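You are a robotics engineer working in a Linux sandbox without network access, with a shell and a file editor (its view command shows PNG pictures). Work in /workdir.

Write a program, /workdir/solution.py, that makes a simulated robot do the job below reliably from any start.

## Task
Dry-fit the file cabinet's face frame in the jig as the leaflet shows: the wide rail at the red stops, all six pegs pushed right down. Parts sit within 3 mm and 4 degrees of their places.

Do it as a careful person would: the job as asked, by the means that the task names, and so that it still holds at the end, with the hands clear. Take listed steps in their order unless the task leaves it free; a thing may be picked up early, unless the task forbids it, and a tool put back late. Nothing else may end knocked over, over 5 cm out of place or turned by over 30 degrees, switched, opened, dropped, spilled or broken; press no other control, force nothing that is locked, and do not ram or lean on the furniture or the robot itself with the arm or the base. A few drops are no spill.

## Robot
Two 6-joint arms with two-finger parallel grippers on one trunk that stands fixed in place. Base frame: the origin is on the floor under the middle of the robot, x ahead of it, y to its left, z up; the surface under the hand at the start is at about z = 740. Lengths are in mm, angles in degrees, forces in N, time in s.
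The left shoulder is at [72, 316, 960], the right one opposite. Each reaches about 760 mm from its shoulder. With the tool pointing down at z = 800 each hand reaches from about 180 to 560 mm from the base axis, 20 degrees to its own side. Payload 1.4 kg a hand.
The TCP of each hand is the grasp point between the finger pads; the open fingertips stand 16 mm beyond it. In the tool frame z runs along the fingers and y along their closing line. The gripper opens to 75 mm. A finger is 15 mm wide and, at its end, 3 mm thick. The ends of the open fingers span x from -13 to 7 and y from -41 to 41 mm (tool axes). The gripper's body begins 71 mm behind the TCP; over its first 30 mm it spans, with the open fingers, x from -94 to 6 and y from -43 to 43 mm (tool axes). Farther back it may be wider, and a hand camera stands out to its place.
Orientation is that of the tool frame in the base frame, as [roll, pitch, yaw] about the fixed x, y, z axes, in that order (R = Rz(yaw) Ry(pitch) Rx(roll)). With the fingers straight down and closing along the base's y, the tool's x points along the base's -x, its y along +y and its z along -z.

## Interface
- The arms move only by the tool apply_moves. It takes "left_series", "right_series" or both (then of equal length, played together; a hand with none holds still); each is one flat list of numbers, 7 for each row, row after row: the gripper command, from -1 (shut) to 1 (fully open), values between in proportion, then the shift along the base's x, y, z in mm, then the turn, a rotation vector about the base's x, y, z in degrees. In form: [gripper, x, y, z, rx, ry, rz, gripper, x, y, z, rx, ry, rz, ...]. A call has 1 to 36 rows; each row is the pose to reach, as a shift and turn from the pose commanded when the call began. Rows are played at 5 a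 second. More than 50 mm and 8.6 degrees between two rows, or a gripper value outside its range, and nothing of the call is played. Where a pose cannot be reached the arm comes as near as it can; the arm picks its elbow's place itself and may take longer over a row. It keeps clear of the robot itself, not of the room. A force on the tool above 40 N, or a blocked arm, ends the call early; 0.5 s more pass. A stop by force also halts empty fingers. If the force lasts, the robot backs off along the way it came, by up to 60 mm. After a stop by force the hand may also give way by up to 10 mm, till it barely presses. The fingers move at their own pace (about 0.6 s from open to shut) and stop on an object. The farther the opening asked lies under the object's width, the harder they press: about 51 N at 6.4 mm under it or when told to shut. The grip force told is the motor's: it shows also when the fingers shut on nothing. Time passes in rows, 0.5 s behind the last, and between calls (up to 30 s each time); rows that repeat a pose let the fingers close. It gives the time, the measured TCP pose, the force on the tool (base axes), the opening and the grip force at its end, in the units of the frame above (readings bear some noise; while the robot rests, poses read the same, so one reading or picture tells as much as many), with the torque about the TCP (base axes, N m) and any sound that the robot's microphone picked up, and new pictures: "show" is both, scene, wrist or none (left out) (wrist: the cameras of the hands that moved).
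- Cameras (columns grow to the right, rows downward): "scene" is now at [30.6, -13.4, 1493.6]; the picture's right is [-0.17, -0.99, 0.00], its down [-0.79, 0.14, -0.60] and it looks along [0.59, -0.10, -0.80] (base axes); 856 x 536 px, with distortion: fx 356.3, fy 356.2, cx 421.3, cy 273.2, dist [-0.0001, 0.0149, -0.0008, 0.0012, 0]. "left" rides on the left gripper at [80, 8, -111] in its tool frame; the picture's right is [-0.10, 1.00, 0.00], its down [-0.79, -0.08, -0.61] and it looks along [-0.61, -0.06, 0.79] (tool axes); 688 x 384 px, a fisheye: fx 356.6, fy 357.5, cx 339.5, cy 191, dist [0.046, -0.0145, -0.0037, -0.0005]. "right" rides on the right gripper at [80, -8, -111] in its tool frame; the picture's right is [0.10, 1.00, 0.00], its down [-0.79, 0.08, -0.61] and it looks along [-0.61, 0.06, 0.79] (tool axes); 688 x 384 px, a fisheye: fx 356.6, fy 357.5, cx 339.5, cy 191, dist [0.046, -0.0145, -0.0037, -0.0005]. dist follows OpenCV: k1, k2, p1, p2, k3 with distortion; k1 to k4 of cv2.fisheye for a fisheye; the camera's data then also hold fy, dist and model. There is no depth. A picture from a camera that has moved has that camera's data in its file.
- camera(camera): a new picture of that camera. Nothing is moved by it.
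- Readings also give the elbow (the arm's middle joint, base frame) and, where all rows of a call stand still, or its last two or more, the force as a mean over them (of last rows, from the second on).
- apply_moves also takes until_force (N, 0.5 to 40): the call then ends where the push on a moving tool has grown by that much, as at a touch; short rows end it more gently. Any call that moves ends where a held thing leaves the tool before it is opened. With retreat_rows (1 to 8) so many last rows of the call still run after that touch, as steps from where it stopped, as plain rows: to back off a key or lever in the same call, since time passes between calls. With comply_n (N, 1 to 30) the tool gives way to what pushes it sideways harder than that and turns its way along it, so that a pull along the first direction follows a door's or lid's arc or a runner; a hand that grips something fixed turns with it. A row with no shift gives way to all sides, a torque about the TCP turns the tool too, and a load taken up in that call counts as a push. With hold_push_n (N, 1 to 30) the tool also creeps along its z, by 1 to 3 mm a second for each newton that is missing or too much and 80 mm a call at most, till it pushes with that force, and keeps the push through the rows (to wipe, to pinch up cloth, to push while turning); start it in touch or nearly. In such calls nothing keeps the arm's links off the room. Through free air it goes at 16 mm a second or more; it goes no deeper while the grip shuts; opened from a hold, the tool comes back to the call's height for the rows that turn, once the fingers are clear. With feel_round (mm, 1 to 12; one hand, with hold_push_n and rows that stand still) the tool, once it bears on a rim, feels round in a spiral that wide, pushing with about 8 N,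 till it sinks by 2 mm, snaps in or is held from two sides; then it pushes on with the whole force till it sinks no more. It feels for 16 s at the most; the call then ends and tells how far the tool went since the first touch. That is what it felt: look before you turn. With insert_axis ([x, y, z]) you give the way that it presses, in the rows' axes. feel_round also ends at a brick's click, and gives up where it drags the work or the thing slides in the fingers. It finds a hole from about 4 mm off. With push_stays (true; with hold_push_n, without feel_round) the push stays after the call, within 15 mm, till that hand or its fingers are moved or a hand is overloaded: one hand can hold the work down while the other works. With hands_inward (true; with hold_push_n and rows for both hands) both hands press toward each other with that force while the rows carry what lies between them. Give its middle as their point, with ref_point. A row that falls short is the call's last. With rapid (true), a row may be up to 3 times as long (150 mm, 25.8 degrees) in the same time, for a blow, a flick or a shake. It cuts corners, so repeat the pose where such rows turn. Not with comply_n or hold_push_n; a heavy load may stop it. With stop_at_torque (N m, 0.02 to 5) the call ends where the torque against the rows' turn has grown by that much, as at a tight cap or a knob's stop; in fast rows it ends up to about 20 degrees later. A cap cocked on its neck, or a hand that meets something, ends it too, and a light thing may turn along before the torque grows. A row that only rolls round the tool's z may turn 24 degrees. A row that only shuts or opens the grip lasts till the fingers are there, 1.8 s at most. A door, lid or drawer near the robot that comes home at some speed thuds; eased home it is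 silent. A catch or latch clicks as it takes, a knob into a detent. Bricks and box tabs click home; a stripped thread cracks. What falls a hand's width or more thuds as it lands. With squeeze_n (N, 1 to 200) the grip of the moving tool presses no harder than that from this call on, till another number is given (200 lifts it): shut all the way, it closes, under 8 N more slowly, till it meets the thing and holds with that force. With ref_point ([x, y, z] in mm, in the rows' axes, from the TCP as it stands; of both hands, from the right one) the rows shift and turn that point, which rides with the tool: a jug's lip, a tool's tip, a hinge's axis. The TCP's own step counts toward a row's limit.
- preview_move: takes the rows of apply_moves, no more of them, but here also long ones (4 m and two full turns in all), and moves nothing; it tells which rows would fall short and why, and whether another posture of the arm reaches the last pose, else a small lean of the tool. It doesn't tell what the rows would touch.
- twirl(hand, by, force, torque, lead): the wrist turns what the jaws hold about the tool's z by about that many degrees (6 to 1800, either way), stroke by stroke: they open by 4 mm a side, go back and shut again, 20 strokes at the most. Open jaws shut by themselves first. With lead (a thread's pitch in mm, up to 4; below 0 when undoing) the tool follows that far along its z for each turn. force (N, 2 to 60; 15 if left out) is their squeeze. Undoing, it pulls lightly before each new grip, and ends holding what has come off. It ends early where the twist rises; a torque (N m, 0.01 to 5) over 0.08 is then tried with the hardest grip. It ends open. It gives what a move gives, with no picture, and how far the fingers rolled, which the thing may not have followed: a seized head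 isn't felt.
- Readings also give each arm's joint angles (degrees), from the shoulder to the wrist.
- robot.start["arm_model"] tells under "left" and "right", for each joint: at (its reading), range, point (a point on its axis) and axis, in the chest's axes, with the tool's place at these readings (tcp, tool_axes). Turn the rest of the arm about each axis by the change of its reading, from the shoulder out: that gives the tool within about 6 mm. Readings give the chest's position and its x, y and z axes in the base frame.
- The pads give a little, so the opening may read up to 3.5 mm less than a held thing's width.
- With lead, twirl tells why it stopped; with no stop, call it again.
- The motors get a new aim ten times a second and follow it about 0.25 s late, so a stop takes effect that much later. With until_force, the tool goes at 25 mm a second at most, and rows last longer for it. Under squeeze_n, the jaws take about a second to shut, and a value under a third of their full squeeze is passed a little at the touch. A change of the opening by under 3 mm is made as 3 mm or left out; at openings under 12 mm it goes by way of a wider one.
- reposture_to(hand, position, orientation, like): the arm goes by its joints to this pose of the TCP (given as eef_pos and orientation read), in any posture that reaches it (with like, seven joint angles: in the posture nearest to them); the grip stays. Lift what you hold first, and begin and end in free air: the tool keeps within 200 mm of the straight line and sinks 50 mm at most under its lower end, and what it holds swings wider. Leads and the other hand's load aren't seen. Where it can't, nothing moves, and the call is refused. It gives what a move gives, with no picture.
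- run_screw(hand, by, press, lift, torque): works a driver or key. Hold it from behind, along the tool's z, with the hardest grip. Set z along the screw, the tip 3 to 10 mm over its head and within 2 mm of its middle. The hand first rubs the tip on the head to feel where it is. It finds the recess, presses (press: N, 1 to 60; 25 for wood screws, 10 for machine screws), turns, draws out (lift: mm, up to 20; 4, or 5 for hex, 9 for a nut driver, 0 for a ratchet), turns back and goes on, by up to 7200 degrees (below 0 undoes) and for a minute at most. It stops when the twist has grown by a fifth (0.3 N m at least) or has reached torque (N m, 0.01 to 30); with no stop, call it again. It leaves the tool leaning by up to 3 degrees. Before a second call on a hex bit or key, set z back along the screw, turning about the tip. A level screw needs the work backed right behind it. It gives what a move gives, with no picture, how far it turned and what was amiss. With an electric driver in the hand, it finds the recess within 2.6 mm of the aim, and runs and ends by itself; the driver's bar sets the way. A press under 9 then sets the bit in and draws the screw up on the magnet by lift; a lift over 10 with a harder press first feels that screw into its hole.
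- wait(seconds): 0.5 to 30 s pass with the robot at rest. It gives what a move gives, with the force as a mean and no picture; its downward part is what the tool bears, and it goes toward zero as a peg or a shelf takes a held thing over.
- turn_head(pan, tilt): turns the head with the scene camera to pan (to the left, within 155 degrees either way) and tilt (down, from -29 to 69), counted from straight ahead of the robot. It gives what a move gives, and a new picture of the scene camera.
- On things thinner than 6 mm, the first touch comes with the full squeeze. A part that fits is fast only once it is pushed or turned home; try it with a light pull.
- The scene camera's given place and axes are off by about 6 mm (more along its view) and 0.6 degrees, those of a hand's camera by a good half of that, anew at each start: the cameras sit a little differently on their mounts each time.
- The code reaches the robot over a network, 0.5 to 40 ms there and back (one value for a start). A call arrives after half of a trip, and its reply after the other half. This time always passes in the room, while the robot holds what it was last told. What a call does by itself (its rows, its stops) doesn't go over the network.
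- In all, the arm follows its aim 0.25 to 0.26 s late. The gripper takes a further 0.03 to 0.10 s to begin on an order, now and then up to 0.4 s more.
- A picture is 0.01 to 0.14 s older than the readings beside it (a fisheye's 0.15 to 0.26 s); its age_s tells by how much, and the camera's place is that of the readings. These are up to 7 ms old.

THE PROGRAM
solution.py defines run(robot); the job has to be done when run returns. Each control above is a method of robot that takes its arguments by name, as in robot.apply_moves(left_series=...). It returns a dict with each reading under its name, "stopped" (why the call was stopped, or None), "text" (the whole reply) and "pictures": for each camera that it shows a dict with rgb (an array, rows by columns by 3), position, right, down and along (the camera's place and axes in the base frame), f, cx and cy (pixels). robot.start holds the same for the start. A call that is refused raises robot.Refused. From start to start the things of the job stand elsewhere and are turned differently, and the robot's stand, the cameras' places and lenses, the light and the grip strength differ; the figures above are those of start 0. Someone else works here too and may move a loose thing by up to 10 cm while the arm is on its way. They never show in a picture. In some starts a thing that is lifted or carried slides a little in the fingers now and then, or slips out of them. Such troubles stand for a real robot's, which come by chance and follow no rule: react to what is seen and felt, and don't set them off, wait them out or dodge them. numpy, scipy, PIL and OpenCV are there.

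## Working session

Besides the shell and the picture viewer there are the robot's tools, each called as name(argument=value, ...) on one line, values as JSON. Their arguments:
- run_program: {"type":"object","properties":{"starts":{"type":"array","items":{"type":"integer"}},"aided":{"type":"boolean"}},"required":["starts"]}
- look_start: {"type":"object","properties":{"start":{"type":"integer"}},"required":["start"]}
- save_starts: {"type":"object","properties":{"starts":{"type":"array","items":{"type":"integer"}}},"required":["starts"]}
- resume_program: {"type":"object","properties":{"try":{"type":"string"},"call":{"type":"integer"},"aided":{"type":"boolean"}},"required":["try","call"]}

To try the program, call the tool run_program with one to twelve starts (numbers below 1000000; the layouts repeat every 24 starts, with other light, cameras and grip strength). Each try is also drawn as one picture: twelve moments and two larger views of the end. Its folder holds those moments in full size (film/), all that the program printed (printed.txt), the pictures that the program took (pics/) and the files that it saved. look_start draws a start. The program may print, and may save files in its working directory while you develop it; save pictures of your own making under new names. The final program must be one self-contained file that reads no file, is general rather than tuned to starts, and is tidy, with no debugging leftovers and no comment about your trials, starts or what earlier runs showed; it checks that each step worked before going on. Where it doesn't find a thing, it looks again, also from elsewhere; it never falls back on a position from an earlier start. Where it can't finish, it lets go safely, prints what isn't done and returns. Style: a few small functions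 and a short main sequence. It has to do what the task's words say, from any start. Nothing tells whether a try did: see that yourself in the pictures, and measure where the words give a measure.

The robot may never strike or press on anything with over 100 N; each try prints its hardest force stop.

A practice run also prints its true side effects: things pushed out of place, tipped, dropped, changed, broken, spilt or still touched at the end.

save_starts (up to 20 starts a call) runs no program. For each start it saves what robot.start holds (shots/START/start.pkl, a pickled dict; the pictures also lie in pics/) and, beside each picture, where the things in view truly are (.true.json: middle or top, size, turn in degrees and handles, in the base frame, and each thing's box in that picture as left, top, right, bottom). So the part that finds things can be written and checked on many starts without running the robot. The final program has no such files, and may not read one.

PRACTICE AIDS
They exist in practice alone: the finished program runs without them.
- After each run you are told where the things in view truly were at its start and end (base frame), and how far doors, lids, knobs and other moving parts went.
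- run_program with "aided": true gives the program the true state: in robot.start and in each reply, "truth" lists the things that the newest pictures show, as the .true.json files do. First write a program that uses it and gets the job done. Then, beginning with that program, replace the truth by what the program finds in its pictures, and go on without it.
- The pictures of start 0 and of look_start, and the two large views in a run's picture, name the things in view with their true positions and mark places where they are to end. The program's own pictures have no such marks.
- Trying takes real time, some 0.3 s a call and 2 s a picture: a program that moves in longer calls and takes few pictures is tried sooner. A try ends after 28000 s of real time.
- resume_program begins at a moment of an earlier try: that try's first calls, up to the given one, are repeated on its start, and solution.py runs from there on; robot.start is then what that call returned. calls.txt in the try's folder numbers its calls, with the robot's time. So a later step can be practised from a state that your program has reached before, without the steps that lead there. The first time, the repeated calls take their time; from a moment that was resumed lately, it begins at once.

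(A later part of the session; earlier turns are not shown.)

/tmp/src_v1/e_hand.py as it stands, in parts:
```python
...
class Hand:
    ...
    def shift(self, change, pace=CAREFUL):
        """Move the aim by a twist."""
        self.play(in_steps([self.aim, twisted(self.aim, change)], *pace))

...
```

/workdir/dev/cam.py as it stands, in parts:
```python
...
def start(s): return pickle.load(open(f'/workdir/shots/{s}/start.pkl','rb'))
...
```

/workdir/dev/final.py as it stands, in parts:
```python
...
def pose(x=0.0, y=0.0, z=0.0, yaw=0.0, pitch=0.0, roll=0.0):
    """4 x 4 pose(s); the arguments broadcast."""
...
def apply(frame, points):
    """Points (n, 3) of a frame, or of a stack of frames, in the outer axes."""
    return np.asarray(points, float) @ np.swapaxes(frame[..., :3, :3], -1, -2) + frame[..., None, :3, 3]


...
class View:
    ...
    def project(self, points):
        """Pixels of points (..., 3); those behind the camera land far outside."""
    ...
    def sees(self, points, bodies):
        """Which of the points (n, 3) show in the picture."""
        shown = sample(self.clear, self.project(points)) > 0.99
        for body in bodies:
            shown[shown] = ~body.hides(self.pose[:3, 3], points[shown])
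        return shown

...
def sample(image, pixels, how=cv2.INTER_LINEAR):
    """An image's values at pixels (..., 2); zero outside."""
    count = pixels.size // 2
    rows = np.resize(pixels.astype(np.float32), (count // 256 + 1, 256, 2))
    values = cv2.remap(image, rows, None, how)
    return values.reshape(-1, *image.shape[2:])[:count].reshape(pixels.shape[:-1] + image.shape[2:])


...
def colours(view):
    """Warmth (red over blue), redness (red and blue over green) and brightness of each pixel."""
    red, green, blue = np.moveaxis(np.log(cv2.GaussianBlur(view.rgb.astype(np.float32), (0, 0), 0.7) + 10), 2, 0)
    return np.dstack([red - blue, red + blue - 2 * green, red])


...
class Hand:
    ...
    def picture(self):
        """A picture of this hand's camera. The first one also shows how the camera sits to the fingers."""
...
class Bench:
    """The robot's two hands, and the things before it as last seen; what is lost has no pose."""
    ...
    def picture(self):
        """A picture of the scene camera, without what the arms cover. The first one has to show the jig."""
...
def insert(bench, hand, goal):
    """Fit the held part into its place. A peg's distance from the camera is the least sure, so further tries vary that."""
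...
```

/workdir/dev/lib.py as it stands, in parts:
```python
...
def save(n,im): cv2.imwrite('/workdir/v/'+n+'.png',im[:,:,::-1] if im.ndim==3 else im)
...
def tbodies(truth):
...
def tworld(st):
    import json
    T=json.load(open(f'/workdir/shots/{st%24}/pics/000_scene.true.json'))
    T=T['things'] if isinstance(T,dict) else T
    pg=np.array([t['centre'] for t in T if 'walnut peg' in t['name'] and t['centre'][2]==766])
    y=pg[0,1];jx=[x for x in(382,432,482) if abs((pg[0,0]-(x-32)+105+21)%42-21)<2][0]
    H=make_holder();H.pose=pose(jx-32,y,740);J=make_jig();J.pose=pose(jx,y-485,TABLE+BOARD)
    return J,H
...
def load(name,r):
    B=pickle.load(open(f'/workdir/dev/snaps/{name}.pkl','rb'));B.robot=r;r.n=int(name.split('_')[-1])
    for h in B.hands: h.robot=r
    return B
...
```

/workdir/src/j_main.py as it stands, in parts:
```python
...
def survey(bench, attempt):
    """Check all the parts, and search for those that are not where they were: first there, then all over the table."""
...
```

run_program(starts=[6,7,12,17,19,23,1,4], aided=true)

```text
start 6: the program crashed; ended at 455 s after 278 calls; force stops 0; side effects: ff rail is still touched; picture: runs/021_start6/film.png
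truly, at the start (base frame, mm): maple stile middle [438.0, 349.0, 750.0], turned 2.0 degrees; maple stile middle [422.0, -314.0, 750.0], turned 179.0 degrees; wide maple rail middle [369.0, 425.0, 749.0], turned -89.0 degrees; narrow maple rail middle [407.0, -407.0, 749.0], turned -81.0 degrees; narrow maple rail middle [394.0, -525.0, 749.0], turned -94.0 degrees; walnut peg middle [334.0, 596.0, 760.0], turned -35.0 degrees; walnut peg middle [287.0, 505.0, 766.0], turned -90.0 degrees; walnut peg middle [329.0, 505.0, 766.0], turned -90.0 degrees; walnut peg middle [371.0, 505.0, 766.0], turned -90.0 degrees; walnut peg middle [521.0, 505.0, 760.0], turned 113.0 degrees; walnut peg middle [455.0, 505.0, 766.0], turned -90.0 degrees
truly, at the end (base frame, mm): maple stile middle [201.0, 20.0, 762.0], turned -90.0 degrees; maple stile middle [563.0, 20.0, 762.0], turned -90.0 degrees; wide maple rail middle [382.0, 228.0, 761.0], turned -90.0 degrees; narrow maple rail middle [381.0, -81.0, 761.0], turned -90.0 degrees; narrow maple rail middle [382.0, -195.0, 799.0], turned 90.0 degrees; walnut peg middle [334.0, 596.0, 760.0], turned -35.0 degrees; walnut peg middle [287.0, 505.0, 766.0], turned -90.0 degrees; walnut peg middle [329.0, 505.0, 766.0], turned -90.0 degrees; walnut peg middle [371.0, 505.0, 766.0], turned -90.0 degrees; walnut peg middle [521.0, 505.0, 760.0], turned 113.0 degrees; walnut peg middle [455.0, 505.0, 766.0], turned -90.0 degrees; face frame leaflet middle [751.0, -48.0, 873.0], turned -90.0 degrees
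Starting over with a new look: the left arm stopped: stopped in row 6 (left hand): the held thing left the tool; the commanded pose is now the measured one
Starting over with a new look: the right arm stopped: stopped in row 12 (right hand): the held thing left the tool; the commanded pose is now the measured one
Starting over with a new look: the narrow rail would not go in
Traceback (most recent call last):
  File "/workdir/src/j_main.py", line 106, in run
    assemble(bench)
    ~~~~~~~~^^^^^^^
  File "/workdir/src/j_main.py", line 95, in assemble
    fit_bar(bench, *todo[0])
    ~~~~~~~^^^^^^^^^^^^^^^^^
  File "/workdir/src/j_main.py", line 69, in fit_bar
    elif not bring(bench, bar, goals, dislike):
             ~~~~~^^^^^^^^^^^^^^^^^^^^^^^^^^^^
  File "/workdir/src/i_skills.py", line 147, in bring
    insert(bench, hand, end)
    ~~~~~~^^^^^^^^^^^^^^^^^^
  File "/workdir/src/i_skills.py", line 125, in insert
    raise Trouble(f"the {thing.name} would not go in")
lib.Trouble: the narrow rail would not go in

During handling of the above exception, another exception occurred:

Traceback (most recent call last):
  File "/workdir/src/j_main.py", line 110, in run
    recover(bench)
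    ~~~~~~~^^^^^^^
  File "/workdir/src/i_skills.py", line 231, in recover
    goal = spots[hindrance(bench, hand, spots @ inv(hand.hold), thing.width + 16, thing).argmin()]
                 ~~~~~~~~~~~~~~~~~~~~~~~~~~~~~~~~~~~~~~~~~~~~~~~~~~~~~~~~~~~~~~~~~~~~~~~~~~~~~~^^
ValueError: attempt to get argmin of an empty sequence

start 7: the program ran to its end; ended at 887 s after 517 calls; force stops 0; side effects: none; picture: runs/021_start7/film.png
truly, at the start (base frame, mm): maple stile middle [431.0, 333.0, 750.0], turned 1.0 degrees; maple stile middle [448.0, -305.0, 750.0], turned 1.0 degrees; wide maple rail middle [414.0, 434.0, 749.0], turned -89.0 degrees; narrow maple rail middle [398.0, -384.0, 749.0], turned -88.0 degrees; narrow maple rail middle [381.0, -495.0, 749.0], turned -105.0 degrees; walnut peg middle [268.0, 576.0, 760.0], turned 27.0 degrees; walnut peg middle [287.0, 505.0, 766.0], turned -90.0 degrees; walnut peg middle [329.0, 505.0, 766.0], turned -90.0 degrees; walnut peg middle [371.0, 505.0, 766.0], turned -90.0 degrees; walnut peg middle [413.0, 505.0, 766.0], turned -90.0 degrees; walnut peg middle [455.0, 505.0, 766.0], turned -90.0 degrees
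truly, at the end (base frame, mm): maple stile middle [201.0, 20.0, 762.0], turned -90.0 degrees; maple stile middle [563.0, 20.0, 762.0], turned -90.0 degrees; wide maple rail middle [382.0, 228.0, 761.0], turned -90.0 degrees; narrow maple rail middle [382.0, -81.0, 761.0], turned -90.0 degrees; narrow maple rail middle [382.0, -194.0, 761.0], turned -90.0 degrees; walnut peg middle [563.0, -81.0, 772.0], turned -33.0 degrees; walnut peg middle [201.0, 228.0, 772.0], turned -124.0 degrees; walnut peg middle [201.0, -81.0, 772.0], turned -118.0 degrees; walnut peg middle [201.0, -194.0, 772.0], turned -160.0 degrees; walnut peg middle [563.0, -194.0, 772.0], turned 22.0 degrees; walnut peg middle [562.0, 228.0, 772.0], turned -129.0 degrees; plywood partition middle [325.0, -840.0, 794.0], turned -90.0 degrees; thin back panel middle [405.0, -780.0, 791.0], turned 0.0 degrees; right grooved side middle [325.0, -900.0, 794.0], turned -90.0 degrees
Starting over with a new look: the left arm stopped: stopped in row 8 (left hand): the held thing left the tool; the commanded pose is now the measured one
Starting over with a new look: the left arm stopped: stopped in row 5 (left hand): the held thing left the tool; the commanded pose is now the measured one
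The face frame is fitted and pegged.

start 12: the program ran to its end; ended at 933 s after 519 calls; force stops 1, the hardest at 40 N; side effects: none; picture: runs/021_start12/film.png
truly, at the start (base frame, mm): maple stile middle [437.0, 331.0, 750.0], turned 1.0 degrees; maple stile middle [459.0, -310.0, 750.0], turned 0.0 degrees; wide maple rail middle [376.0, 422.0, 749.0], turned -88.0 degrees; narrow maple rail middle [376.0, -386.0, 749.0], turned -93.0 degrees; narrow maple rail middle [388.0, -492.0, 749.0], turned -97.0 degrees; walnut peg middle [273.0, 554.0, 760.0], turned 98.0 degrees; walnut peg middle [250.0, 478.0, 760.0], turned -23.0 degrees; walnut peg middle [329.0, 505.0, 766.0], turned -90.0 degrees; walnut peg middle [371.0, 505.0, 766.0], turned -90.0 degrees; walnut peg middle [413.0, 505.0, 766.0], turned -90.0 degrees; walnut peg middle [455.0, 505.0, 766.0], turned -90.0 degrees
truly, at the end (base frame, mm): maple stile middle [201.0, 20.0, 762.0], turned -90.0 degrees; maple stile middle [563.0, 20.0, 762.0], turned -90.0 degrees; wide maple rail middle [382.0, 228.0, 761.0], turned -90.0 degrees; narrow maple rail middle [382.0, -80.0, 761.0], turned -90.0 degrees; narrow maple rail middle [381.0, -193.0, 761.0], turned -90.0 degrees; walnut peg middle [563.0, -80.0, 772.0], turned 40.0 degrees; walnut peg middle [201.0, 228.0, 772.0], turned 87.0 degrees; walnut peg middle [562.0, -194.0, 772.0], turned 111.0 degrees; walnut peg middle [562.0, 228.0, 772.0], turned -63.0 degrees; walnut peg middle [201.0, -81.0, 772.0], turned -158.0 degrees; walnut peg middle [200.0, -193.0, 772.0], turned -171.0 degrees; plywood partition middle [325.0, -840.0, 794.0], turned -90.0 degrees; thin back panel middle [405.0,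 -780.0, 791.0], turned 0.0 degrees
Starting over with a new look: the left arm stopped: stopped in row 5 (left hand): the force on the tool passed its limit at 40 N (the readings are from after the stop); the commanded pose is now the measured one
The face frame is fitted and pegged.

start 17: the program ran to its end; ended at 601 s after 333 calls; force stops 0; side effects: none; picture: runs/021_start17/film.png
truly, at the start (base frame, mm): maple stile middle [436.0, 293.0, 750.0], turned 1.0 degrees; maple stile middle [460.0, -359.0, 750.0], turned 1.0 degrees; wide maple rail middle [437.0, 375.0, 749.0], turned -92.0 degrees; narrow maple rail middle [384.0, -433.0, 749.0], turned -90.0 degrees; narrow maple rail middle [418.0, -551.0, 749.0], turned -83.0 degrees; walnut peg middle [160.0, 469.0, 760.0], turned 33.0 degrees; walnut peg middle [287.0, 455.0, 766.0], turned -90.0 degrees; walnut peg middle [329.0, 455.0, 766.0], turned -90.0 degrees; walnut peg middle [391.0, 429.0, 760.0], turned 148.0 degrees; walnut peg middle [413.0, 455.0, 766.0], turned -90.0 degrees; walnut peg middle [455.0, 455.0, 766.0], turned -90.0 degrees
truly, at the end (base frame, mm): maple stile middle [201.0, -30.0, 762.0], turned -90.0 degrees; maple stile middle [563.0, -30.0, 762.0], turned -90.0 degrees; wide maple rail middle [437.0, 375.0, 749.0], turned -92.0 degrees; narrow maple rail middle [384.0, -433.0, 749.0], turned -90.0 degrees; narrow maple rail middle [416.0, -526.0, 749.0], turned -83.0 degrees; walnut peg middle [287.0, 455.0, 766.0], turned -90.0 degrees; walnut peg middle [329.0, 455.0, 766.0], turned -90.0 degrees; walnut peg middle [391.0, 429.0, 760.0], turned 148.0 degrees; walnut peg middle [413.0, 455.0, 766.0], turned -90.0 degrees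; walnut peg middle [455.0, 455.0, 766.0], turned -90.0 degrees; thin back panel middle [405.0, -830.0, 791.0], turned 0.0 degrees
Starting over with a new look: the left camera does not show what was expected
Starting over with a new look: the left camera does not show what was expected
Starting over with a new look: the stile is not where it was
Starting over with a new look: the wide rail is not where it was
Starting over with a new look: the wide rail is not where it was
Starting over with a new look: the fingers did not close on the wide rail
Starting over with a new look: the wide rail is not where it was
Starting over with a new look: the fingers did not close on the wide rail
Starting over with a new look: the wide rail is not where it was
Starting over with a new look: the fingers did not close on the wide rail
Starting over with a new look: the fingers did not close on the wide rail
Starting over with a new look: the fingers did not close on the wide rail
Starting over with a new look: the wide rail is not where it was
Starting over with a new look: the wide rail is not where it was
Not in place: wide rail, narrow rail, narrow rail, peg, peg, peg, peg, peg, peg

start 19: the program ran to its end; ended at 590 s after 345 calls; force stops 0; side effects: none; picture: runs/021_start19/film.png
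truly, at the start (base frame, mm): maple stile middle [423.0, 292.0, 750.0], turned 2.0 degrees; maple stile middle [429.0, -342.0, 750.0], turned 0.0 degrees; wide maple rail middle [380.0, 375.0, 749.0], turned -90.0 degrees; narrow maple rail middle [386.0, -422.0, 749.0], turned -90.0 degrees; narrow maple rail middle [388.0, -525.0, 749.0], turned 93.0 degrees; walnut peg middle [223.0, 516.0, 760.0], turned -59.0 degrees; walnut peg middle [287.0, 455.0, 766.0], turned -90.0 degrees; walnut peg middle [329.0, 455.0, 766.0], turned -90.0 degrees; walnut peg middle [371.0, 455.0, 766.0], turned -90.0 degrees; walnut peg middle [521.0, 429.0, 760.0], turned 88.0 degrees; walnut peg middle [455.0, 455.0, 766.0], turned -90.0 degrees
truly, at the end (base frame, mm): maple stile middle [201.0, -30.0, 762.0], turned -90.0 degrees; maple stile middle [563.0, -30.0, 762.0], turned -90.0 degrees; wide maple rail middle [380.0, 375.0, 749.0], turned -90.0 degrees; narrow maple rail middle [386.0, -422.0, 749.0], turned -90.0 degrees; narrow maple rail middle [386.0, -482.0, 749.0], turned 94.0 degrees; walnut peg middle [223.0, 516.0, 760.0], turned -59.0 degrees; walnut peg middle [287.0, 455.0, 766.0], turned -90.0 degrees; walnut peg middle [329.0, 455.0, 766.0], turned -90.0 degrees; walnut peg middle [371.0, 455.0, 766.0], turned -90.0 degrees; walnut peg middle [521.0, 429.0, 760.0], turned 88.0 degrees; walnut peg middle [455.0, 455.0, 766.0], turned -90.0 degrees
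Starting over with a new look: the stile is not where it was
Starting over with a new look: the right arm stopped: stopped in row 2 (right hand): the held thing left the tool; the commanded pose is now the measured one
Starting over with a new look: the wide rail is not where it was
Starting over with a new look: the fingers did not close on the wide rail
Starting over with a new look: the fingers did not close on the wide rail
Starting over with a new look: the wide rail is not where it was
Starting over with a new look: the fingers did not close on the wide rail
Starting over with a new look: the fingers did not close on the wide rail
Starting over with a new look: the fingers did not close on the wide rail
Starting over with a new look: the fingers did not close on the wide rail
Starting over with a new look: the fingers did not close on the wide rail
Starting over with a new look: the fingers did not close on the wide rail
Starting over with a new look: the wide rail is not where it was
Starting over with a new look: the wide rail is not where it was
Not in place: wide rail, narrow rail, narrow rail, peg, peg, peg, peg, peg, peg

start 23: the program ran to its end; ended at 875 s after 497 calls; force stops 0; side effects: none; picture: runs/021_start23/film.png
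truly, at the start (base frame, mm): maple stile middle [435.0, 235.0, 750.0], turned 0.0 degrees; maple stile middle [446.0, -404.0, 750.0], turned -4.0 degrees; wide maple rail middle [376.0, 316.0, 749.0], turned -87.0 degrees; narrow maple rail middle [404.0, -500.0, 749.0], turned -90.0 degrees; narrow maple rail middle [414.0, -591.0, 749.0], turned -90.0 degrees; walnut peg middle [171.0, 428.0, 760.0], turned 104.0 degrees; walnut peg middle [287.0, 405.0, 766.0], turned -90.0 degrees; walnut peg middle [329.0, 405.0, 766.0], turned -90.0 degrees; walnut peg middle [371.0, 405.0, 766.0], turned -90.0 degrees; walnut peg middle [413.0, 405.0, 766.0], turned -90.0 degrees; walnut peg middle [455.0, 405.0, 766.0], turned -90.0 degrees
truly, at the end (base frame, mm): maple stile middle [201.0, -80.0, 762.0], turned -90.0 degrees; maple stile middle [563.0, -80.0, 762.0], turned -90.0 degrees; wide maple rail middle [382.0, 128.0, 761.0], turned -90.0 degrees; narrow maple rail middle [382.0, -181.0, 761.0], turned -90.0 degrees; narrow maple rail middle [383.0, -294.0, 761.0], turned -90.0 degrees; walnut peg middle [200.0, 128.0, 772.0], turned -121.0 degrees; walnut peg middle [202.0, -294.0, 772.0], turned 169.0 degrees; walnut peg middle [563.0, -294.0, 772.0], turned 110.0 degrees; walnut peg middle [563.0, 128.0, 772.0], turned 59.0 degrees; walnut peg middle [201.0, -181.0, 772.0], turned -140.0 degrees
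Starting over with a new look: no hand can move the peg from where it is
Starting over with a new look: no hand can move the peg from where it is
Starting over with a new look: no hand can move the peg from where it is
Starting over with a new look: no hand can move the peg from where it is
Starting over with a new look: no hand can move the peg from where it is
Starting over with a new look: no hand can move the peg from where it is
Starting over with a new look: no hand can move the peg from where it is
Starting over with a new look: no hand can move the peg from where it is
Starting over with a new look: no hand can move the peg from where it is
Starting over with a new look: no hand can move the peg from where it is
Starting over with a new look: no hand can move the peg from where it is
Starting over with a new look: no hand can move the peg from where it is
Starting over with a new look: no hand can move the peg from where it is
Starting over with a new look: there is no peg left to try
Not in place: peg

start 1: the program ran to its end; ended at 271 s after 148 calls; force stops 0; side effects: none; picture: runs/021_start1/film.png
truly, at the start (base frame, mm): maple stile middle [454.0, 391.0, 750.0], turned -2.0 degrees; maple stile middle [568.0, -255.0, 750.0], turned -2.0 degrees; wide maple rail middle [387.0, 477.0, 749.0], turned -87.0 degrees; narrow maple rail middle [501.0, -372.0, 749.0], turned -89.0 degrees; narrow maple rail middle [418.0, -469.0, 749.0], turned -99.0 degrees; walnut peg middle [202.0, 565.0, 760.0], turned 45.0 degrees; walnut peg middle [337.0, 555.0, 766.0], turned -90.0 degrees; walnut peg middle [379.0, 555.0, 766.0], turned -90.0 degrees; walnut peg middle [421.0, 555.0, 766.0], turned -90.0 degrees; walnut peg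 middle [463.0, 555.0, 766.0], turned -90.0 degrees; walnut peg middle [505.0, 555.0, 766.0], turned -90.0 degrees
truly, at the end (base frame, mm): maple stile middle [251.0, 70.0, 762.0], turned -90.0 degrees; maple stile middle [508.0, 196.0, 762.0], turned -84.0 degrees; wide maple rail middle [387.0, 477.0, 749.0], turned -87.0 degrees; narrow maple rail middle [501.0, -372.0, 749.0], turned -89.0 degrees; narrow maple rail middle [418.0, -469.0, 749.0], turned -99.0 degrees; walnut peg middle [202.0, 565.0, 760.0], turned 45.0 degrees; walnut peg middle [337.0, 555.0, 766.0], turned -90.0 degrees; walnut peg middle [379.0, 555.0, 766.0], turned -90.0 degrees; walnut peg middle [421.0, 555.0, 766.0], turned -90.0 degrees; walnut peg middle [463.0, 555.0, 766.0], turned -90.0 degrees; walnut peg middle [505.0, 555.0, 766.0], turned -90.0 degrees; plywood partition middle [375.0, -790.0, 794.0], turned -90.0 degrees; thin back panel middle [455.0, -730.0, 791.0], turned 0.0 degrees; right grooved side middle [375.0, -850.0, 794.0], turned -90.0 degrees
Starting over with a new look: the stile is not where it was
Starting over with a new look: no hand can move the stile from where it is
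Starting over with a new look: no hand can move the stile from where it is
Starting over with a new look: no hand can move the stile from where it is
Starting over with a new look: no hand can move the stile from where it is
Starting over with a new look: no hand can move the stile from where it is
Starting over with a new look: no hand can move the stile from where it is
Starting over with a new look: no hand can move the stile from where it is
Starting over with a new look: no hand can move the stile from where it is
Starting over with a new look: no hand can move the stile from where it is
Starting over with a new look: no hand can move the stile from where it is
Starting over with a new look: no hand can move the stile from where it is
Starting over with a new look: there is no stile left to try
Starting over with a new look: there is no stile left to try
Not in place: stile, wide rail, narrow rail, narrow rail, peg, peg, peg, peg, peg, peg

start 4: the program ran to its end; ended at 746 s after 452 calls; force stops 0; side effects: none; picture: runs/021_start4/film.png
truly, at the start (base frame, mm): maple stile middle [481.0, 400.0, 750.0], turned 0.0 degrees; maple stile middle [554.0, -267.0, 750.0], turned -2.0 degrees; wide maple rail middle [459.0, 479.0, 749.0], turned -92.0 degrees; narrow maple rail middle [480.0, -338.0, 749.0], turned -92.0 degrees; narrow maple rail middle [502.0, -449.0, 749.0], turned -77.0 degrees; walnut peg middle [315.0, 639.0, 760.0], turned 150.0 degrees; walnut peg middle [514.0, 610.0, 760.0], turned -140.0 degrees; walnut peg middle [429.0, 555.0, 766.0], turned -90.0 degrees; walnut peg middle [471.0, 555.0, 766.0], turned -90.0 degrees; walnut peg middle [513.0, 555.0, 766.0], turned -90.0 degrees; walnut peg middle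 [555.0, 555.0, 766.0], turned -90.0 degrees
truly, at the end (base frame, mm): maple stile middle [301.0, 70.0, 762.0], turned -90.0 degrees; maple stile middle [663.0, 70.0, 762.0], turned -90.0 degrees; wide maple rail middle [482.0, 278.0, 761.0], turned -90.0 degrees; narrow maple rail middle [482.0, -31.0, 761.0], turned -90.0 degrees; narrow maple rail middle [481.0, -144.0, 761.0], turned -90.0 degrees; walnut peg middle [663.0, -144.0, 772.0], turned -57.0 degrees; walnut peg middle [663.0, -31.0, 772.0], turned 177.0 degrees; walnut peg middle [300.0, -31.0, 772.0], turned 32.0 degrees; walnut peg middle [301.0, 278.0, 772.0], turned -17.0 degrees; walnut peg middle [300.0, -144.0, 772.0], turned 178.0 degrees; walnut peg middle [663.0, 278.0, 772.0], turned -91.0 degrees; plywood partition middle [425.0, -790.0, 794.0], turned -90.0 degrees
The face frame is fitted and pegged.
```

```bash
cd /workdir; cat > /tmp/lp <<'E'
#!/bin/bash
grep -v -E "^(l|r) [0-9]+ lag|^route|peg\?|in sight|^easiest" "$@" | sed -E 's/^(look [a-z]+ \[[^]]*\]) (.{0,70}).*/\1 \2/; s/^survey.*/survey/' | cut -c1-150
E
chmod +x /tmp/lp; /tmp/lp runs/021_start17/log.txt | head -64; /tmp/lp runs/021_start19/log.txt | grep -A22 -m1 "^plan wide"
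```

```text
find_bar stile 0.83 [437.4 301.25 739.67 0.17 -0.26 1.36]
find_bar stile 0.55 [337.12 -423.58 740. 0. 0. -0.53]
find_bar wide rail 0.76 [414.86 -535.55 740. 0. 0. 6.62]
find_bar narrow rail 0.83 [382.49 -423.98 740. 0. 0. -0.47]
find_bar narrow rail 0.57 [520.29 -349.39 740. 0. 0. 1.48]
find_bar holder 0.84 [350.65 462.69 740. 0. 0. 0.26]
 pic 1
 anchors 0.86 310.78
look right [1.71 3.4 -1.65 -1.4 3.17 -2.42] jig 0.90/156 stile 0.94/58 wide r 0.56/59 narrow 0.99/37
 pic 2
 anchors 0.52 379.05
look left [-42.52 2.9 -4.72 0.35 -1.12 4.42] jig 0.49/180 holder 0.58/81 stile 0.68/87 wide r 0.27/13 narrow 0.47/1
 pic 3
 anchors 0.4 283.26
 pic 4
TROUBLE the left camera does not show what was expected call 16
find_bar stile 0.53 [861.85 -164.25 741.75 -0.98 0.89 171.61]
find_bar narrow rail 0.57 [850.17 -162.75 740. 0. 0. -8.48]
 pic 5
 anchors 0.53 320.84
look left [-49.28 6.39 0.93 -1.12 -0.15 4.62] jig 0.52/173 holder 0.40/79 stile 0.94/27 wide r 0.33/18 narrow 0.60/2
 pic 6
 anchors 0.39 282.87
 pic 7
TROUBLE the left camera does not show what was expected call 26
find_bar stile 0.55 [888.1 -168.3 738.1 0.18 1.43 171.56]
find_bar narrow rail 0.59 [850.14 -162.12 740. 0. 0. -8.2 ]
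 pic 8
 anchors 0.84 291.33
look left [-0.55 6.1 -0.15 -1.16 -0.83 4.73] jig 0.86/136 holder 0.79/62 stile 0.94/49 wide r 0.47/19 narrow 0.96/2
 pic 9
 anchors 0.8 283.87
look left [2.88 9.14 0.86 0.06 -1.99 4.58] jig 0.94/52 holder 0.74/112 stile 0.92/120
 pic 10
find_bar stile 0.62 [396.54 377.87 740. 0. 0. -1.95]
find_bar narrow rail 0.81 [439.47 376.44 740. 0. 0. -1.95]
 anchors 0.69 203.58
look left [2.76 16.02 1.08 0.75 -1.15 4.56] holder 0.79/106 stile 0.60/10 narrow 0.34/30 peg 0.73/12 peg 0.73/12 p
 pic 11
find_bar stile 0 None
 anchors 0.73 184.04
look left [2.33 16.48 2.66 0.84 -1.22 4.6 ] holder 0.86/101 narrow 0.28/26 peg 0.92/12 peg 0.65/10 peg 0.80/12 peg
 pic 12
find_bar stile 0 None
 anchors 0.78 329.45
look left [2.34 10.96 1.68 0.11 -1.88 4.75] jig 0.86/47 holder 0.87/56 stile 0.94/117 narrow 0.46/54 peg 0.55/14 p
 pic 13
find_bar stile 0 None
 anchors 0.75 363.96
look left [2.99 14. 1.12 -0.08 -1. 4.58] jig 0.84/57 holder 0.75/76 stile 0.97/95 narrow 0.61/85 peg 0.92/11 pe
 pic 14
find_bar stile 0 None
 anchors 0.77 352.69
look left [2.94 9.43 0.91 -0.63 -1.64 4.82] jig 0.90/127 holder 0.76/77 stile 0.69/38 narrow 0.59/64 peg 0.86/12 p
 pic 15
find_bar stile 0.36 [775.37 214.08 740. 0. 0. -85.16]
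 anchors 0.84 284.9
look left [2.36 9.01 0.81 -0.77 -0.27 4.6 ] jig 0.83/191 stile 0.87/94
 pic 16
find_bar stile 0.47 [837.58 219.72 738.03 1.15 -0.21 14.69]
 anchors 0.75 299.78
look left [1.5 5.69 -0.4 -1.05 -1.1 4.62] jig 0.93/55 holder 0.73/58 stile 0.91/87 narrow 0.60/51 peg 1.00/11 pe
 pic 17
find_bar stile 0.35 [749.44 -49.11 751.61 4.07 2.56 131.98]
plan wide rail [386.81 -519.2 740. ] 0.55 1 place 0 1 0.1 0.45 to [381.55 178.04 752.5 ] tool [0.71 0.04 -0.71] [0.71 -0. -0.71]
 anchors 0.85 175.16
 target 0.6 [0.44 -1.04 0.2 -0. -0. -0.15]
look right [-0.32 1.1 -0.81 0.06 0.31 -0.26] jig 0.90/205 holder 0.97/60 stile 0.88/99 stile 0.85/178 narrow 0.89/1
 pic 30
TROUBLE the wide rail is not where it was call 184
find_bar wide rail 0.76 [386.88 -519.12 740. 0. 0. 3.35]
 pic 31
survey
TODO 9 call 190
plan wide rail [386.88 -519.12 740. ] 0.58 1 place 0 1 0.1 0.48 to [381.55 178.04 752.5 ] tool [0.71 0.04 -0.71] [0.71 -0. -0.71]
 anchors 0.87 174.0
 target 0.6 [0.24 -0.63 0.11 -0. -0. -0.06]
look right [0.38 0.23 -1.36 0.11 0.38 -0.4 ] jig 0.90/205 holder 0.97/60 stile 0.87/99 stile 0.86/178 narrow 0.89/1
 pic 32
gripped [0.19 0.57 0.74 0.15 0.15 -0.17] 37.8
TROUBLE the fingers did not close on the wide rail call 199
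 pic 33
survey
TODO 9 call 206
plan wide rail [387.02 -519.3 740.02] 0.58 1 place 0 1 0.1 0.48 to [381.55 178.04 752.5 ] tool [0.71 0.04 -0.71] [0.71 -0. -0.71]
 anchors 0.85 172.81
 target 0.61 [-0.05 5.66 0.06 -0. 0. -0.05]
```

```bash
cd /workdir; python - <<'E'
import cv2,numpy as np
a=[cv2.imread(f'/workdir/runs/021_start{s}/o001_0.jpg')[150:620] for s in (17,19)]
cv2.imwrite('/workdir/v/a.png',np.vstack(a))
E
/tmp/lp runs/021_start19/log.txt | head -14; ls shots | head -50
```

```text
find_bar stile 0.96 [422.36 291.98 740. 0. 0. 2.08]
find_bar stile 0.55 [340.16 -421.91 740. 0. 0. -0.12]
find_bar wide rail 0.74 [386.69 -519.19 740. 0. 0. 3.3 ]
find_bar narrow rail 0.87 [385.52 -422.03 740. 0. 0. -0.09]
find_bar narrow rail 0.68 [379.6 368.99 740. 0. 0. -0.18]
find_bar holder 0.89 [348.79 453.5 740. 0. 0. -0.03]
 pic 1
 anchors 0.82 313.26
look right [0.49 0.05 -0.87 -0.53 -0.03 -0.09] jig 0.89/135 stile 0.89/51 wide r 0.57/53 narrow 0.91/50 narrow 0.65/2
 pic 2
 anchors 0.84 339.02
look left [0.07 0.36 -0.93 -2.09 1.78 0.54] jig 0.92/155 holder 0.76/68 stile 0.97/46 wide r 0.42/14 narrow 0.98/2
 pic 3
 anchors 0.84 329.18
0
1
10
11
12
13
14
15
16
17
18
19
2
20
21
22
23
3
4
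5
6
7
8
9
```

View /workdir/v/a.png

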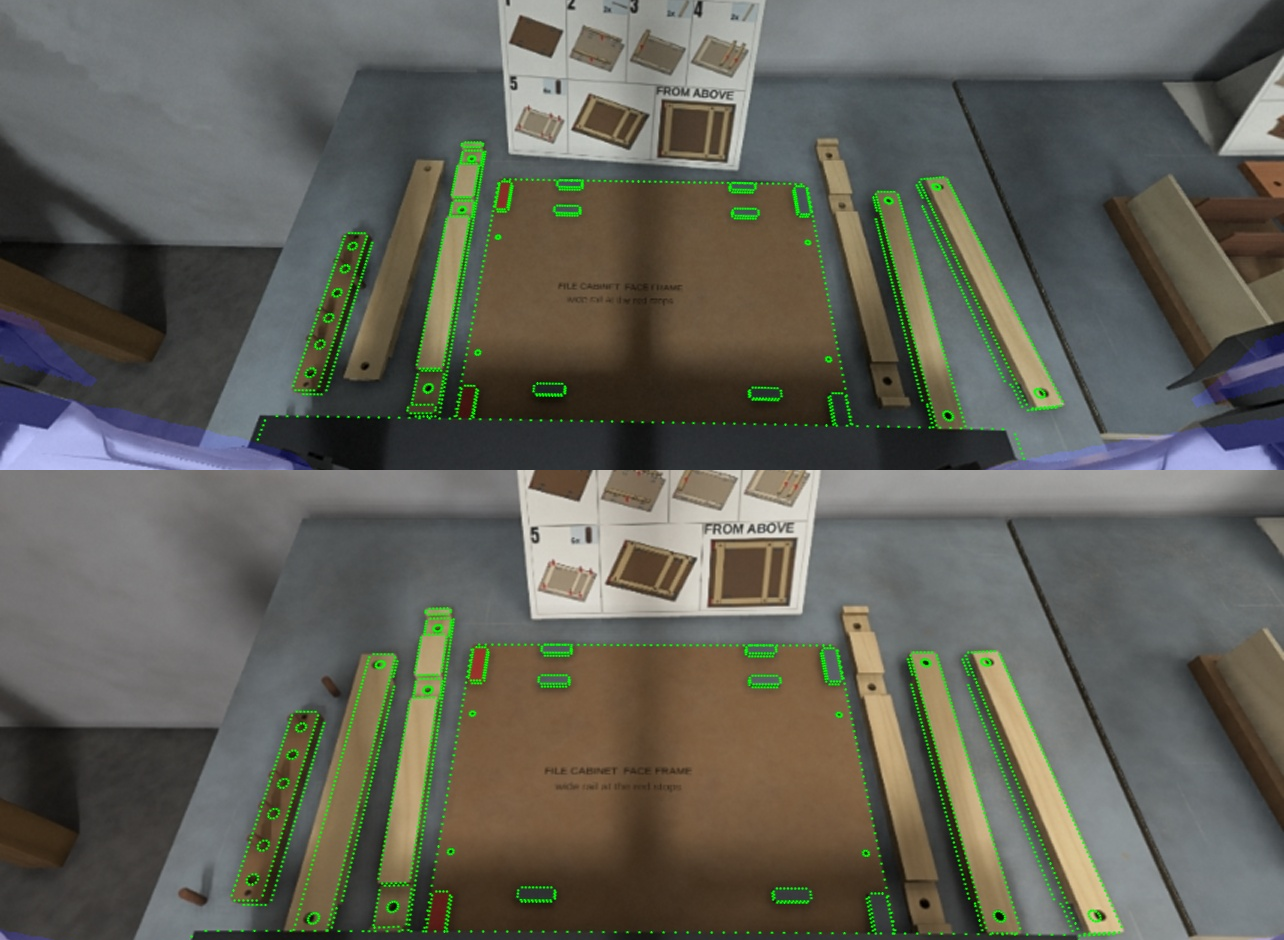

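save_starts(starts=[100,101,102,103,104,105,106,107,108,109,110,111,112,113,114,115,116,117,118,119])

```text
shots/100: start.pkl, pics/000_scene.true.json, pics/000_right.true.json, pics/000_left.true.json
shots/101: start.pkl, pics/000_scene.true.json, pics/000_right.true.json, pics/000_left.true.json
shots/102: start.pkl, pics/000_scene.true.json, pics/000_right.true.json, pics/000_left.true.json
shots/103: start.pkl, pics/000_scene.true.json, pics/000_right.true.json, pics/000_left.true.json
shots/104: start.pkl, pics/000_scene.true.json, pics/000_right.true.json, pics/000_left.true.json
shots/105: start.pkl, pics/000_scene.true.json, pics/000_right.true.json, pics/000_left.true.json
shots/106: start.pkl, pics/000_scene.true.json, pics/000_right.true.json, pics/000_left.true.json
shots/107: start.pkl, pics/000_scene.true.json, pics/000_right.true.json, pics/000_left.true.json
shots/108: start.pkl, pics/000_scene.true.json, pics/000_right.true.json, pics/000_left.true.json
shots/109: start.pkl, pics/000_scene.true.json, pics/000_right.true.json, pics/000_left.true.json
shots/110: start.pkl, pics/000_scene.true.json, pics/000_right.true.json, pics/000_left.true.json
shots/111: start.pkl, pics/000_scene.true.json, pics/000_right.true.json, pics/000_left.true.json
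shots/112: start.pkl, pics/000_scene.true.json, pics/000_right.true.json, pics/000_left.true.json
shots/113: start.pkl, pics/000_scene.true.json, pics/000_right.true.json, pics/000_left.true.json
shots/114: start.pkl, pics/000_scene.true.json, pics/000_right.true.json, pics/000_left.true.json
shots/115: start.pkl, pics/000_scene.true.json, pics/000_right.true.json, pics/000_left.true.json
shots/116: start.pkl, pics/000_scene.true.json, pics/000_right.true.json, pics/000_left.true.json
shots/117: start.pkl, pics/000_scene.true.json, pics/000_right.true.json, pics/000_left.true.json
shots/118: start.pkl, pics/000_scene.true.json, pics/000_right.true.json, pics/000_left.true.json
shots/119: start.pkl, pics/000_scene.true.json, pics/000_right.true.json, pics/000_left.true.json
```

save_starts(starts=[120,121,122,123,124,125,126,127,128,129,130,131,132,133,134,135,136,137,138,139])

```text
shots/120: start.pkl, pics/000_scene.true.json, pics/000_right.true.json, pics/000_left.true.json
shots/121: start.pkl, pics/000_scene.true.json, pics/000_right.true.json, pics/000_left.true.json
shots/122: start.pkl, pics/000_scene.true.json, pics/000_right.true.json, pics/000_left.true.json
shots/123: start.pkl, pics/000_scene.true.json, pics/000_right.true.json, pics/000_left.true.json
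shots/124: start.pkl, pics/000_scene.true.json, pics/000_right.true.json, pics/000_left.true.json
shots/125: start.pkl, pics/000_scene.true.json, pics/000_right.true.json, pics/000_left.true.json
shots/126: start.pkl, pics/000_scene.true.json, pics/000_right.true.json, pics/000_left.true.json
shots/127: start.pkl, pics/000_scene.true.json, pics/000_right.true.json, pics/000_left.true.json
shots/128: start.pkl, pics/000_scene.true.json, pics/000_right.true.json, pics/000_left.true.json
shots/129: start.pkl, pics/000_scene.true.json, pics/000_right.true.json, pics/000_left.true.json
shots/130: start.pkl, pics/000_scene.true.json, pics/000_right.true.json, pics/000_left.true.json
shots/131: start.pkl, pics/000_scene.true.json, pics/000_right.true.json, pics/000_left.true.json
shots/132: start.pkl, pics/000_scene.true.json, pics/000_right.true.json, pics/000_left.true.json
shots/133: start.pkl, pics/000_scene.true.json, pics/000_right.true.json, pics/000_left.true.json
shots/134: start.pkl, pics/000_scene.true.json, pics/000_right.true.json, pics/000_left.true.json
shots/135: start.pkl, pics/000_scene.true.json, pics/000_right.true.json, pics/000_left.true.json
shots/136: start.pkl, pics/000_scene.true.json, pics/000_right.true.json, pics/000_left.true.json
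shots/137: start.pkl, pics/000_scene.true.json, pics/000_right.true.json, pics/000_left.true.json
shots/138: start.pkl, pics/000_scene.true.json, pics/000_right.true.json, pics/000_left.true.json
shots/139: start.pkl, pics/000_scene.true.json, pics/000_right.true.json, pics/000_left.true.json
```

save_starts(starts=[140,141,142,143,144,145,146,147,148,149,150,151,152,153,154,155,156,157,158,159])

```text
shots/140: start.pkl, pics/000_scene.true.json, pics/000_right.true.json, pics/000_left.true.json
shots/141: start.pkl, pics/000_scene.true.json, pics/000_right.true.json, pics/000_left.true.json
shots/142: start.pkl, pics/000_scene.true.json, pics/000_right.true.json, pics/000_left.true.json
shots/143: start.pkl, pics/000_scene.true.json, pics/000_right.true.json, pics/000_left.true.json
shots/144: start.pkl, pics/000_scene.true.json, pics/000_right.true.json, pics/000_left.true.json
shots/145: start.pkl, pics/000_scene.true.json, pics/000_right.true.json, pics/000_left.true.json
shots/146: start.pkl, pics/000_scene.true.json, pics/000_right.true.json, pics/000_left.true.json
shots/147: start.pkl, pics/000_scene.true.json, pics/000_right.true.json, pics/000_left.true.json
shots/148: start.pkl, pics/000_scene.true.json, pics/000_right.true.json, pics/000_left.true.json
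shots/149: start.pkl, pics/000_scene.true.json, pics/000_right.true.json, pics/000_left.true.json
shots/150: start.pkl, pics/000_scene.true.json, pics/000_right.true.json, pics/000_left.true.json
shots/151: start.pkl, pics/000_scene.true.json, pics/000_right.true.json, pics/000_left.true.json
shots/152: start.pkl, pics/000_scene.true.json, pics/000_right.true.json, pics/000_left.true.json
shots/153: start.pkl, pics/000_scene.true.json, pics/000_right.true.json, pics/000_left.true.json
shots/154: start.pkl, pics/000_scene.true.json, pics/000_right.true.json, pics/000_left.true.json
shots/155: start.pkl, pics/000_scene.true.json, pics/000_right.true.json, pics/000_left.true.json
shots/156: start.pkl, pics/000_scene.true.json, pics/000_right.true.json, pics/000_left.true.json
shots/157: start.pkl, pics/000_scene.true.json, pics/000_right.true.json, pics/000_left.true.json
shots/158: start.pkl, pics/000_scene.true.json, pics/000_right.true.json, pics/000_left.true.json
shots/159: start.pkl, pics/000_scene.true.json, pics/000_right.true.json, pics/000_left.true.json
```

```bash
cd /workdir; cat > /tmp/cs.py <<'E'
import sys; sys.path.insert(0,'/workdir/dev')
import lib; from lib import *
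import json
class Fake:
    def __init__(s,st): s.start=st;s.truth=None
    def camera(s,camera): return {'pictures':{camera:s.start['pictures'][camera]}}
def truth(n):
    T=json.load(open(f'/workdir/shots/{n}/pics/000_scene.true.json'));return T['things'] if isinstance(T,dict) else T
NS=sorted(int(x) for x in os.listdir('/workdir/shots'))
def scene(n):
    B=Bench(Fake(pickle.load(open(f'/workdir/shots/{n}/start.pkl','rb'))));v=B.picture();return B,v
E
cat > /tmp/t1.py <<'E'
exec(open('/tmp/cs.py').read())
lib.log=lambda *a:None
R=[]
for n in NS:
    try: B,v=scene(n)
    except Trouble as e: print(n,e);continue
    J,H=tworld(n);T=tbodies(truth(n));shift=B.jig.pose@inv(J.pose)
    C=colours(v)-v.tint;row=[]
    for b in T+[H]:
        b.pose=shift@b.pose
    for b in T+[H]:
        if b.name=='peg': continue
        P=apply(b.pose,[(x,0,b.high[:,2].max()) for x in np.linspace(-.6,.6,30)*b.high[0,0]]);P=P[v.sees(P,[PLATE])]
        if len(P)>5:
            c=sample(C,v.project(P));R.append((n,b.name=='holder',*np.median(c,0),*np.percentile(c,10,0),*np.percentile(c,90,0)))
    for k,PP in ((2,[(x,y,-BOARD) for x in range(-150,200,30) for y in (-285,285,640,-640)]),(3,[(x,y,0) for x in range(-140,141,20) for y in range(-260,261,40)])):
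        P=apply(B.jig.pose,PP);P=P[v.sees(P,[PLATE]+T)];c=sample(C,v.project(P));R.append((n,k,*np.median(c,0),*np.percentile(c,10,0),*np.percentile(c,90,0)))
R=np.array(R);np.save('/tmp/R.npy',R)
for k,nm in enumerate(['maple','holder','table','board']):
    r=R[R[:,1]==k];print(nm,len(r))
    for i,c in enumerate(['warm','red','light']): print('  ',c,'med',np.percentile(r[:,2+i],[0,5,50,95,100]),'p10',np.percentile(r[:,5+i],[0,5,50]),'p90',np.percentile(r[:,8+i],[50,95,100]))
    print('   w+r',np.percentile(r[:,2]+r[:,3],[0,5,50,95,100]))
E
time python /tmp/t1.py
```

```text
4 the jig is not in sight
5 the jig is not in sight
14 the jig is not in sight
17 the jig is not in sight
102 the jig is not in sight
103 the jig is not in sight
107 the jig is not in sight
108 the jig is not in sight
111 the jig is not in sight
114 the jig is not in sight
115 the jig is not in sight
120 the jig is not in sight
121 the jig is not in sight
122 the jig is not in sight
125 the jig is not in sight
135 the jig is not in sight
139 the jig is not in sight
149 the jig is not in sight
150 the jig is not in sight
152 the jig is not in sight
156 the jig is not in sight
maple 292
   warm med [-0.54 -0.22 -0.15 -0.12 -0.07] p10 [-0.54 -0.27 -0.17] p90 [-0.13 -0.09 -0.04]
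   red med [-0.24 -0.08 -0.06 -0.04  0.09] p10 [-0.25 -0.1  -0.07] p90 [-0.05 -0.03  0.11]
   light med [-1.46  0.21  0.37  0.46  0.59] p10 [-1.49 -0.05  0.28] p90 [0.4  0.48 0.6 ]
   w+r [-0.6  -0.29 -0.21 -0.19 -0.15]
holder 63
   warm med [0.01 0.03 0.04 0.06 0.08] p10 [-0.02 -0.01  0.01] p90 [0.24 0.32 0.44]
   red med [-0.02  0.    0.01  0.04  0.05] p10 [-0.05 -0.04 -0.01] p90 [0.08 0.13 0.14]
   light med [-0.79 -0.6  -0.31 -0.21 -0.18] p10 [-1.43 -1.23 -1.07] p90 [-0.18 -0.01  0.01]
   w+r [0.03 0.04 0.06 0.09 0.11]
table 63
   warm med [-0.6  -0.6  -0.59 -0.57 -0.55] p10 [-0.62 -0.62 -0.6 ] p90 [-0.46 -0.44 -0.43]
   red med [0.03 0.04 0.05 0.07 0.08] p10 [0.02 0.02 0.03] p90 [0.07 0.1  0.11]
   light med [-0.48 -0.42 -0.25 -0.17 -0.11] p10 [-1.42 -1.28 -1.07] p90 [-0.1  -0.    0.06]
   w+r [-0.56 -0.55 -0.54 -0.5  -0.49]
board 63
   warm med [-0.   -0.   -0.    0.    0.02] p10 [-0.04 -0.04 -0.03] p90 [0.02 0.03 0.04]
   red med [-0.01 -0.    0.    0.    0.  ] p10 [-0.03 -0.02 -0.01] p90 [0.02 0.02 0.02]
   light med [-0.   -0.   -0.    0.    0.05] p10 [-0.34 -0.29 -0.06] p90 [0.05 0.08 0.13]
   w+r [-0.   -0.   -0.    0.    0.01]
real	1m52.957s
user	3m30.164s
sys	0m5.845s
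```

```bash
cd /workdir; for s in 6 7 19; do echo "== $s"; grep -v -E "^route|peg\?|in sight|^easiest|anchors" runs/021_start$s/log.txt | sed -E 's/^(look [a-z]+ \[[^]]*\]) (.{0,50}).*/\1 \2/; s/^survey.*/survey/' | cut -c1-140 | grep -B4 -A9 "^STOP" | grep -v -E "^(time|left_|right_|chest|head)"; done | head -120
```

```text
== 6
l 2 lag [-0.39 0.56 1.29 0.01 -0.09 0.21] F [0.3 -0.1 1.1] 49.8 [370. 416. 762.]
gripped [-0.13 -0.28 -0.43 -0.09 -0.13 0.01] 49.8
l 3 lag [-6.47 -2.17 -6.82 -0.54 1.44 0.08] F [0.8 -0.8 -7.7] 49.8 [368. 416. 774.]
l 34 lag [22.04 136.35 -31.84 0.04 0.08 20.34] F [0.4 0.1 0.1] 0.0 [419. 385. 796.]
STOP time_s: 203.8
--
r 2 lag [1.86 -0.06 1.19 -0.2 -0.31 0.33] F [2. 0. 1.] 37.8 [395. -533. 761.]
gripped [-0.03 0.15 0.78 -0.15 0.11 0.06] 37.8
r 7 lag [-3.37 1.53 -7.83 0.37 0.56 -0.01] F [-4.6 3.7 -2.9] 37.8 [394. -534. 797.]
r 28 lag [69.58 -200.62 -7.21 0.84 0.17 -6.81] F [-2.5 -0.7 0.4] 0.0 [455. -407. 820.]
STOP time_s: 341.8
== 7
l 2 lag [0.78 0.57 2.57 0.23 -0.22 -0.14] F [-2.4 -0.1 1. ] 38.0 [432. 350. 760.]
gripped [0.78 0.05 1.33 -0.09 0.03 0.17] 38.0
l 7 lag [-5.62 0.13 -7.74 -0.23 1.37 0.18] F [9.1 0. -4.5] 38.0 [431. 351. 797.]
l 34 lag [125.26 123.72 -29.95 8.43 -9.04 57.3 ] F [-0.4 0.2 1. ] 0.0 [428. 341. 813.]
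STOP time_s: 72.3
--
l 1 lag [0.83 -0.18 1.8 -0.04 -0.21 -0.17] F [0.9 0.1 -1.5] 65.7 [416. 452. 760.]
l 2 lag [0.93 -1.18 1.4 0.05 -0.21 -0.15] F [0.8 0.5 1.2] 49.8 [416. 451. 759.]
gripped [1.09 0.12 2.24 -0.12 -0.09 -0.17] 49.8
l 7 lag [-1.99 -0.92 -17.01 -0.23 0.36 -0.06] F [0.5 1.1 -0.4] 0.0 [418. 452. 787.]
STOP time_s: 300.2
== 19
look right [-0.64 0.4 -2.19 -1.01 -0.24 -0.2 ] jig 0.89/147 holder 0.92/66 stile 0.88/142 wide r 
 pic 25
r 2 lag [-5.69 -5.47 -6.22 -0.8 1.58 -0.2 ] F [2.3 0.3 0.4] 37.8 [548. -30. 818.]
r 2 lag [1.76 -2.55 2.38 0.03 0.02 -0.23] F [1.2 1.5 0.4] 0.0 [555. -27. 814.]
STOP time_s: 272.0
```

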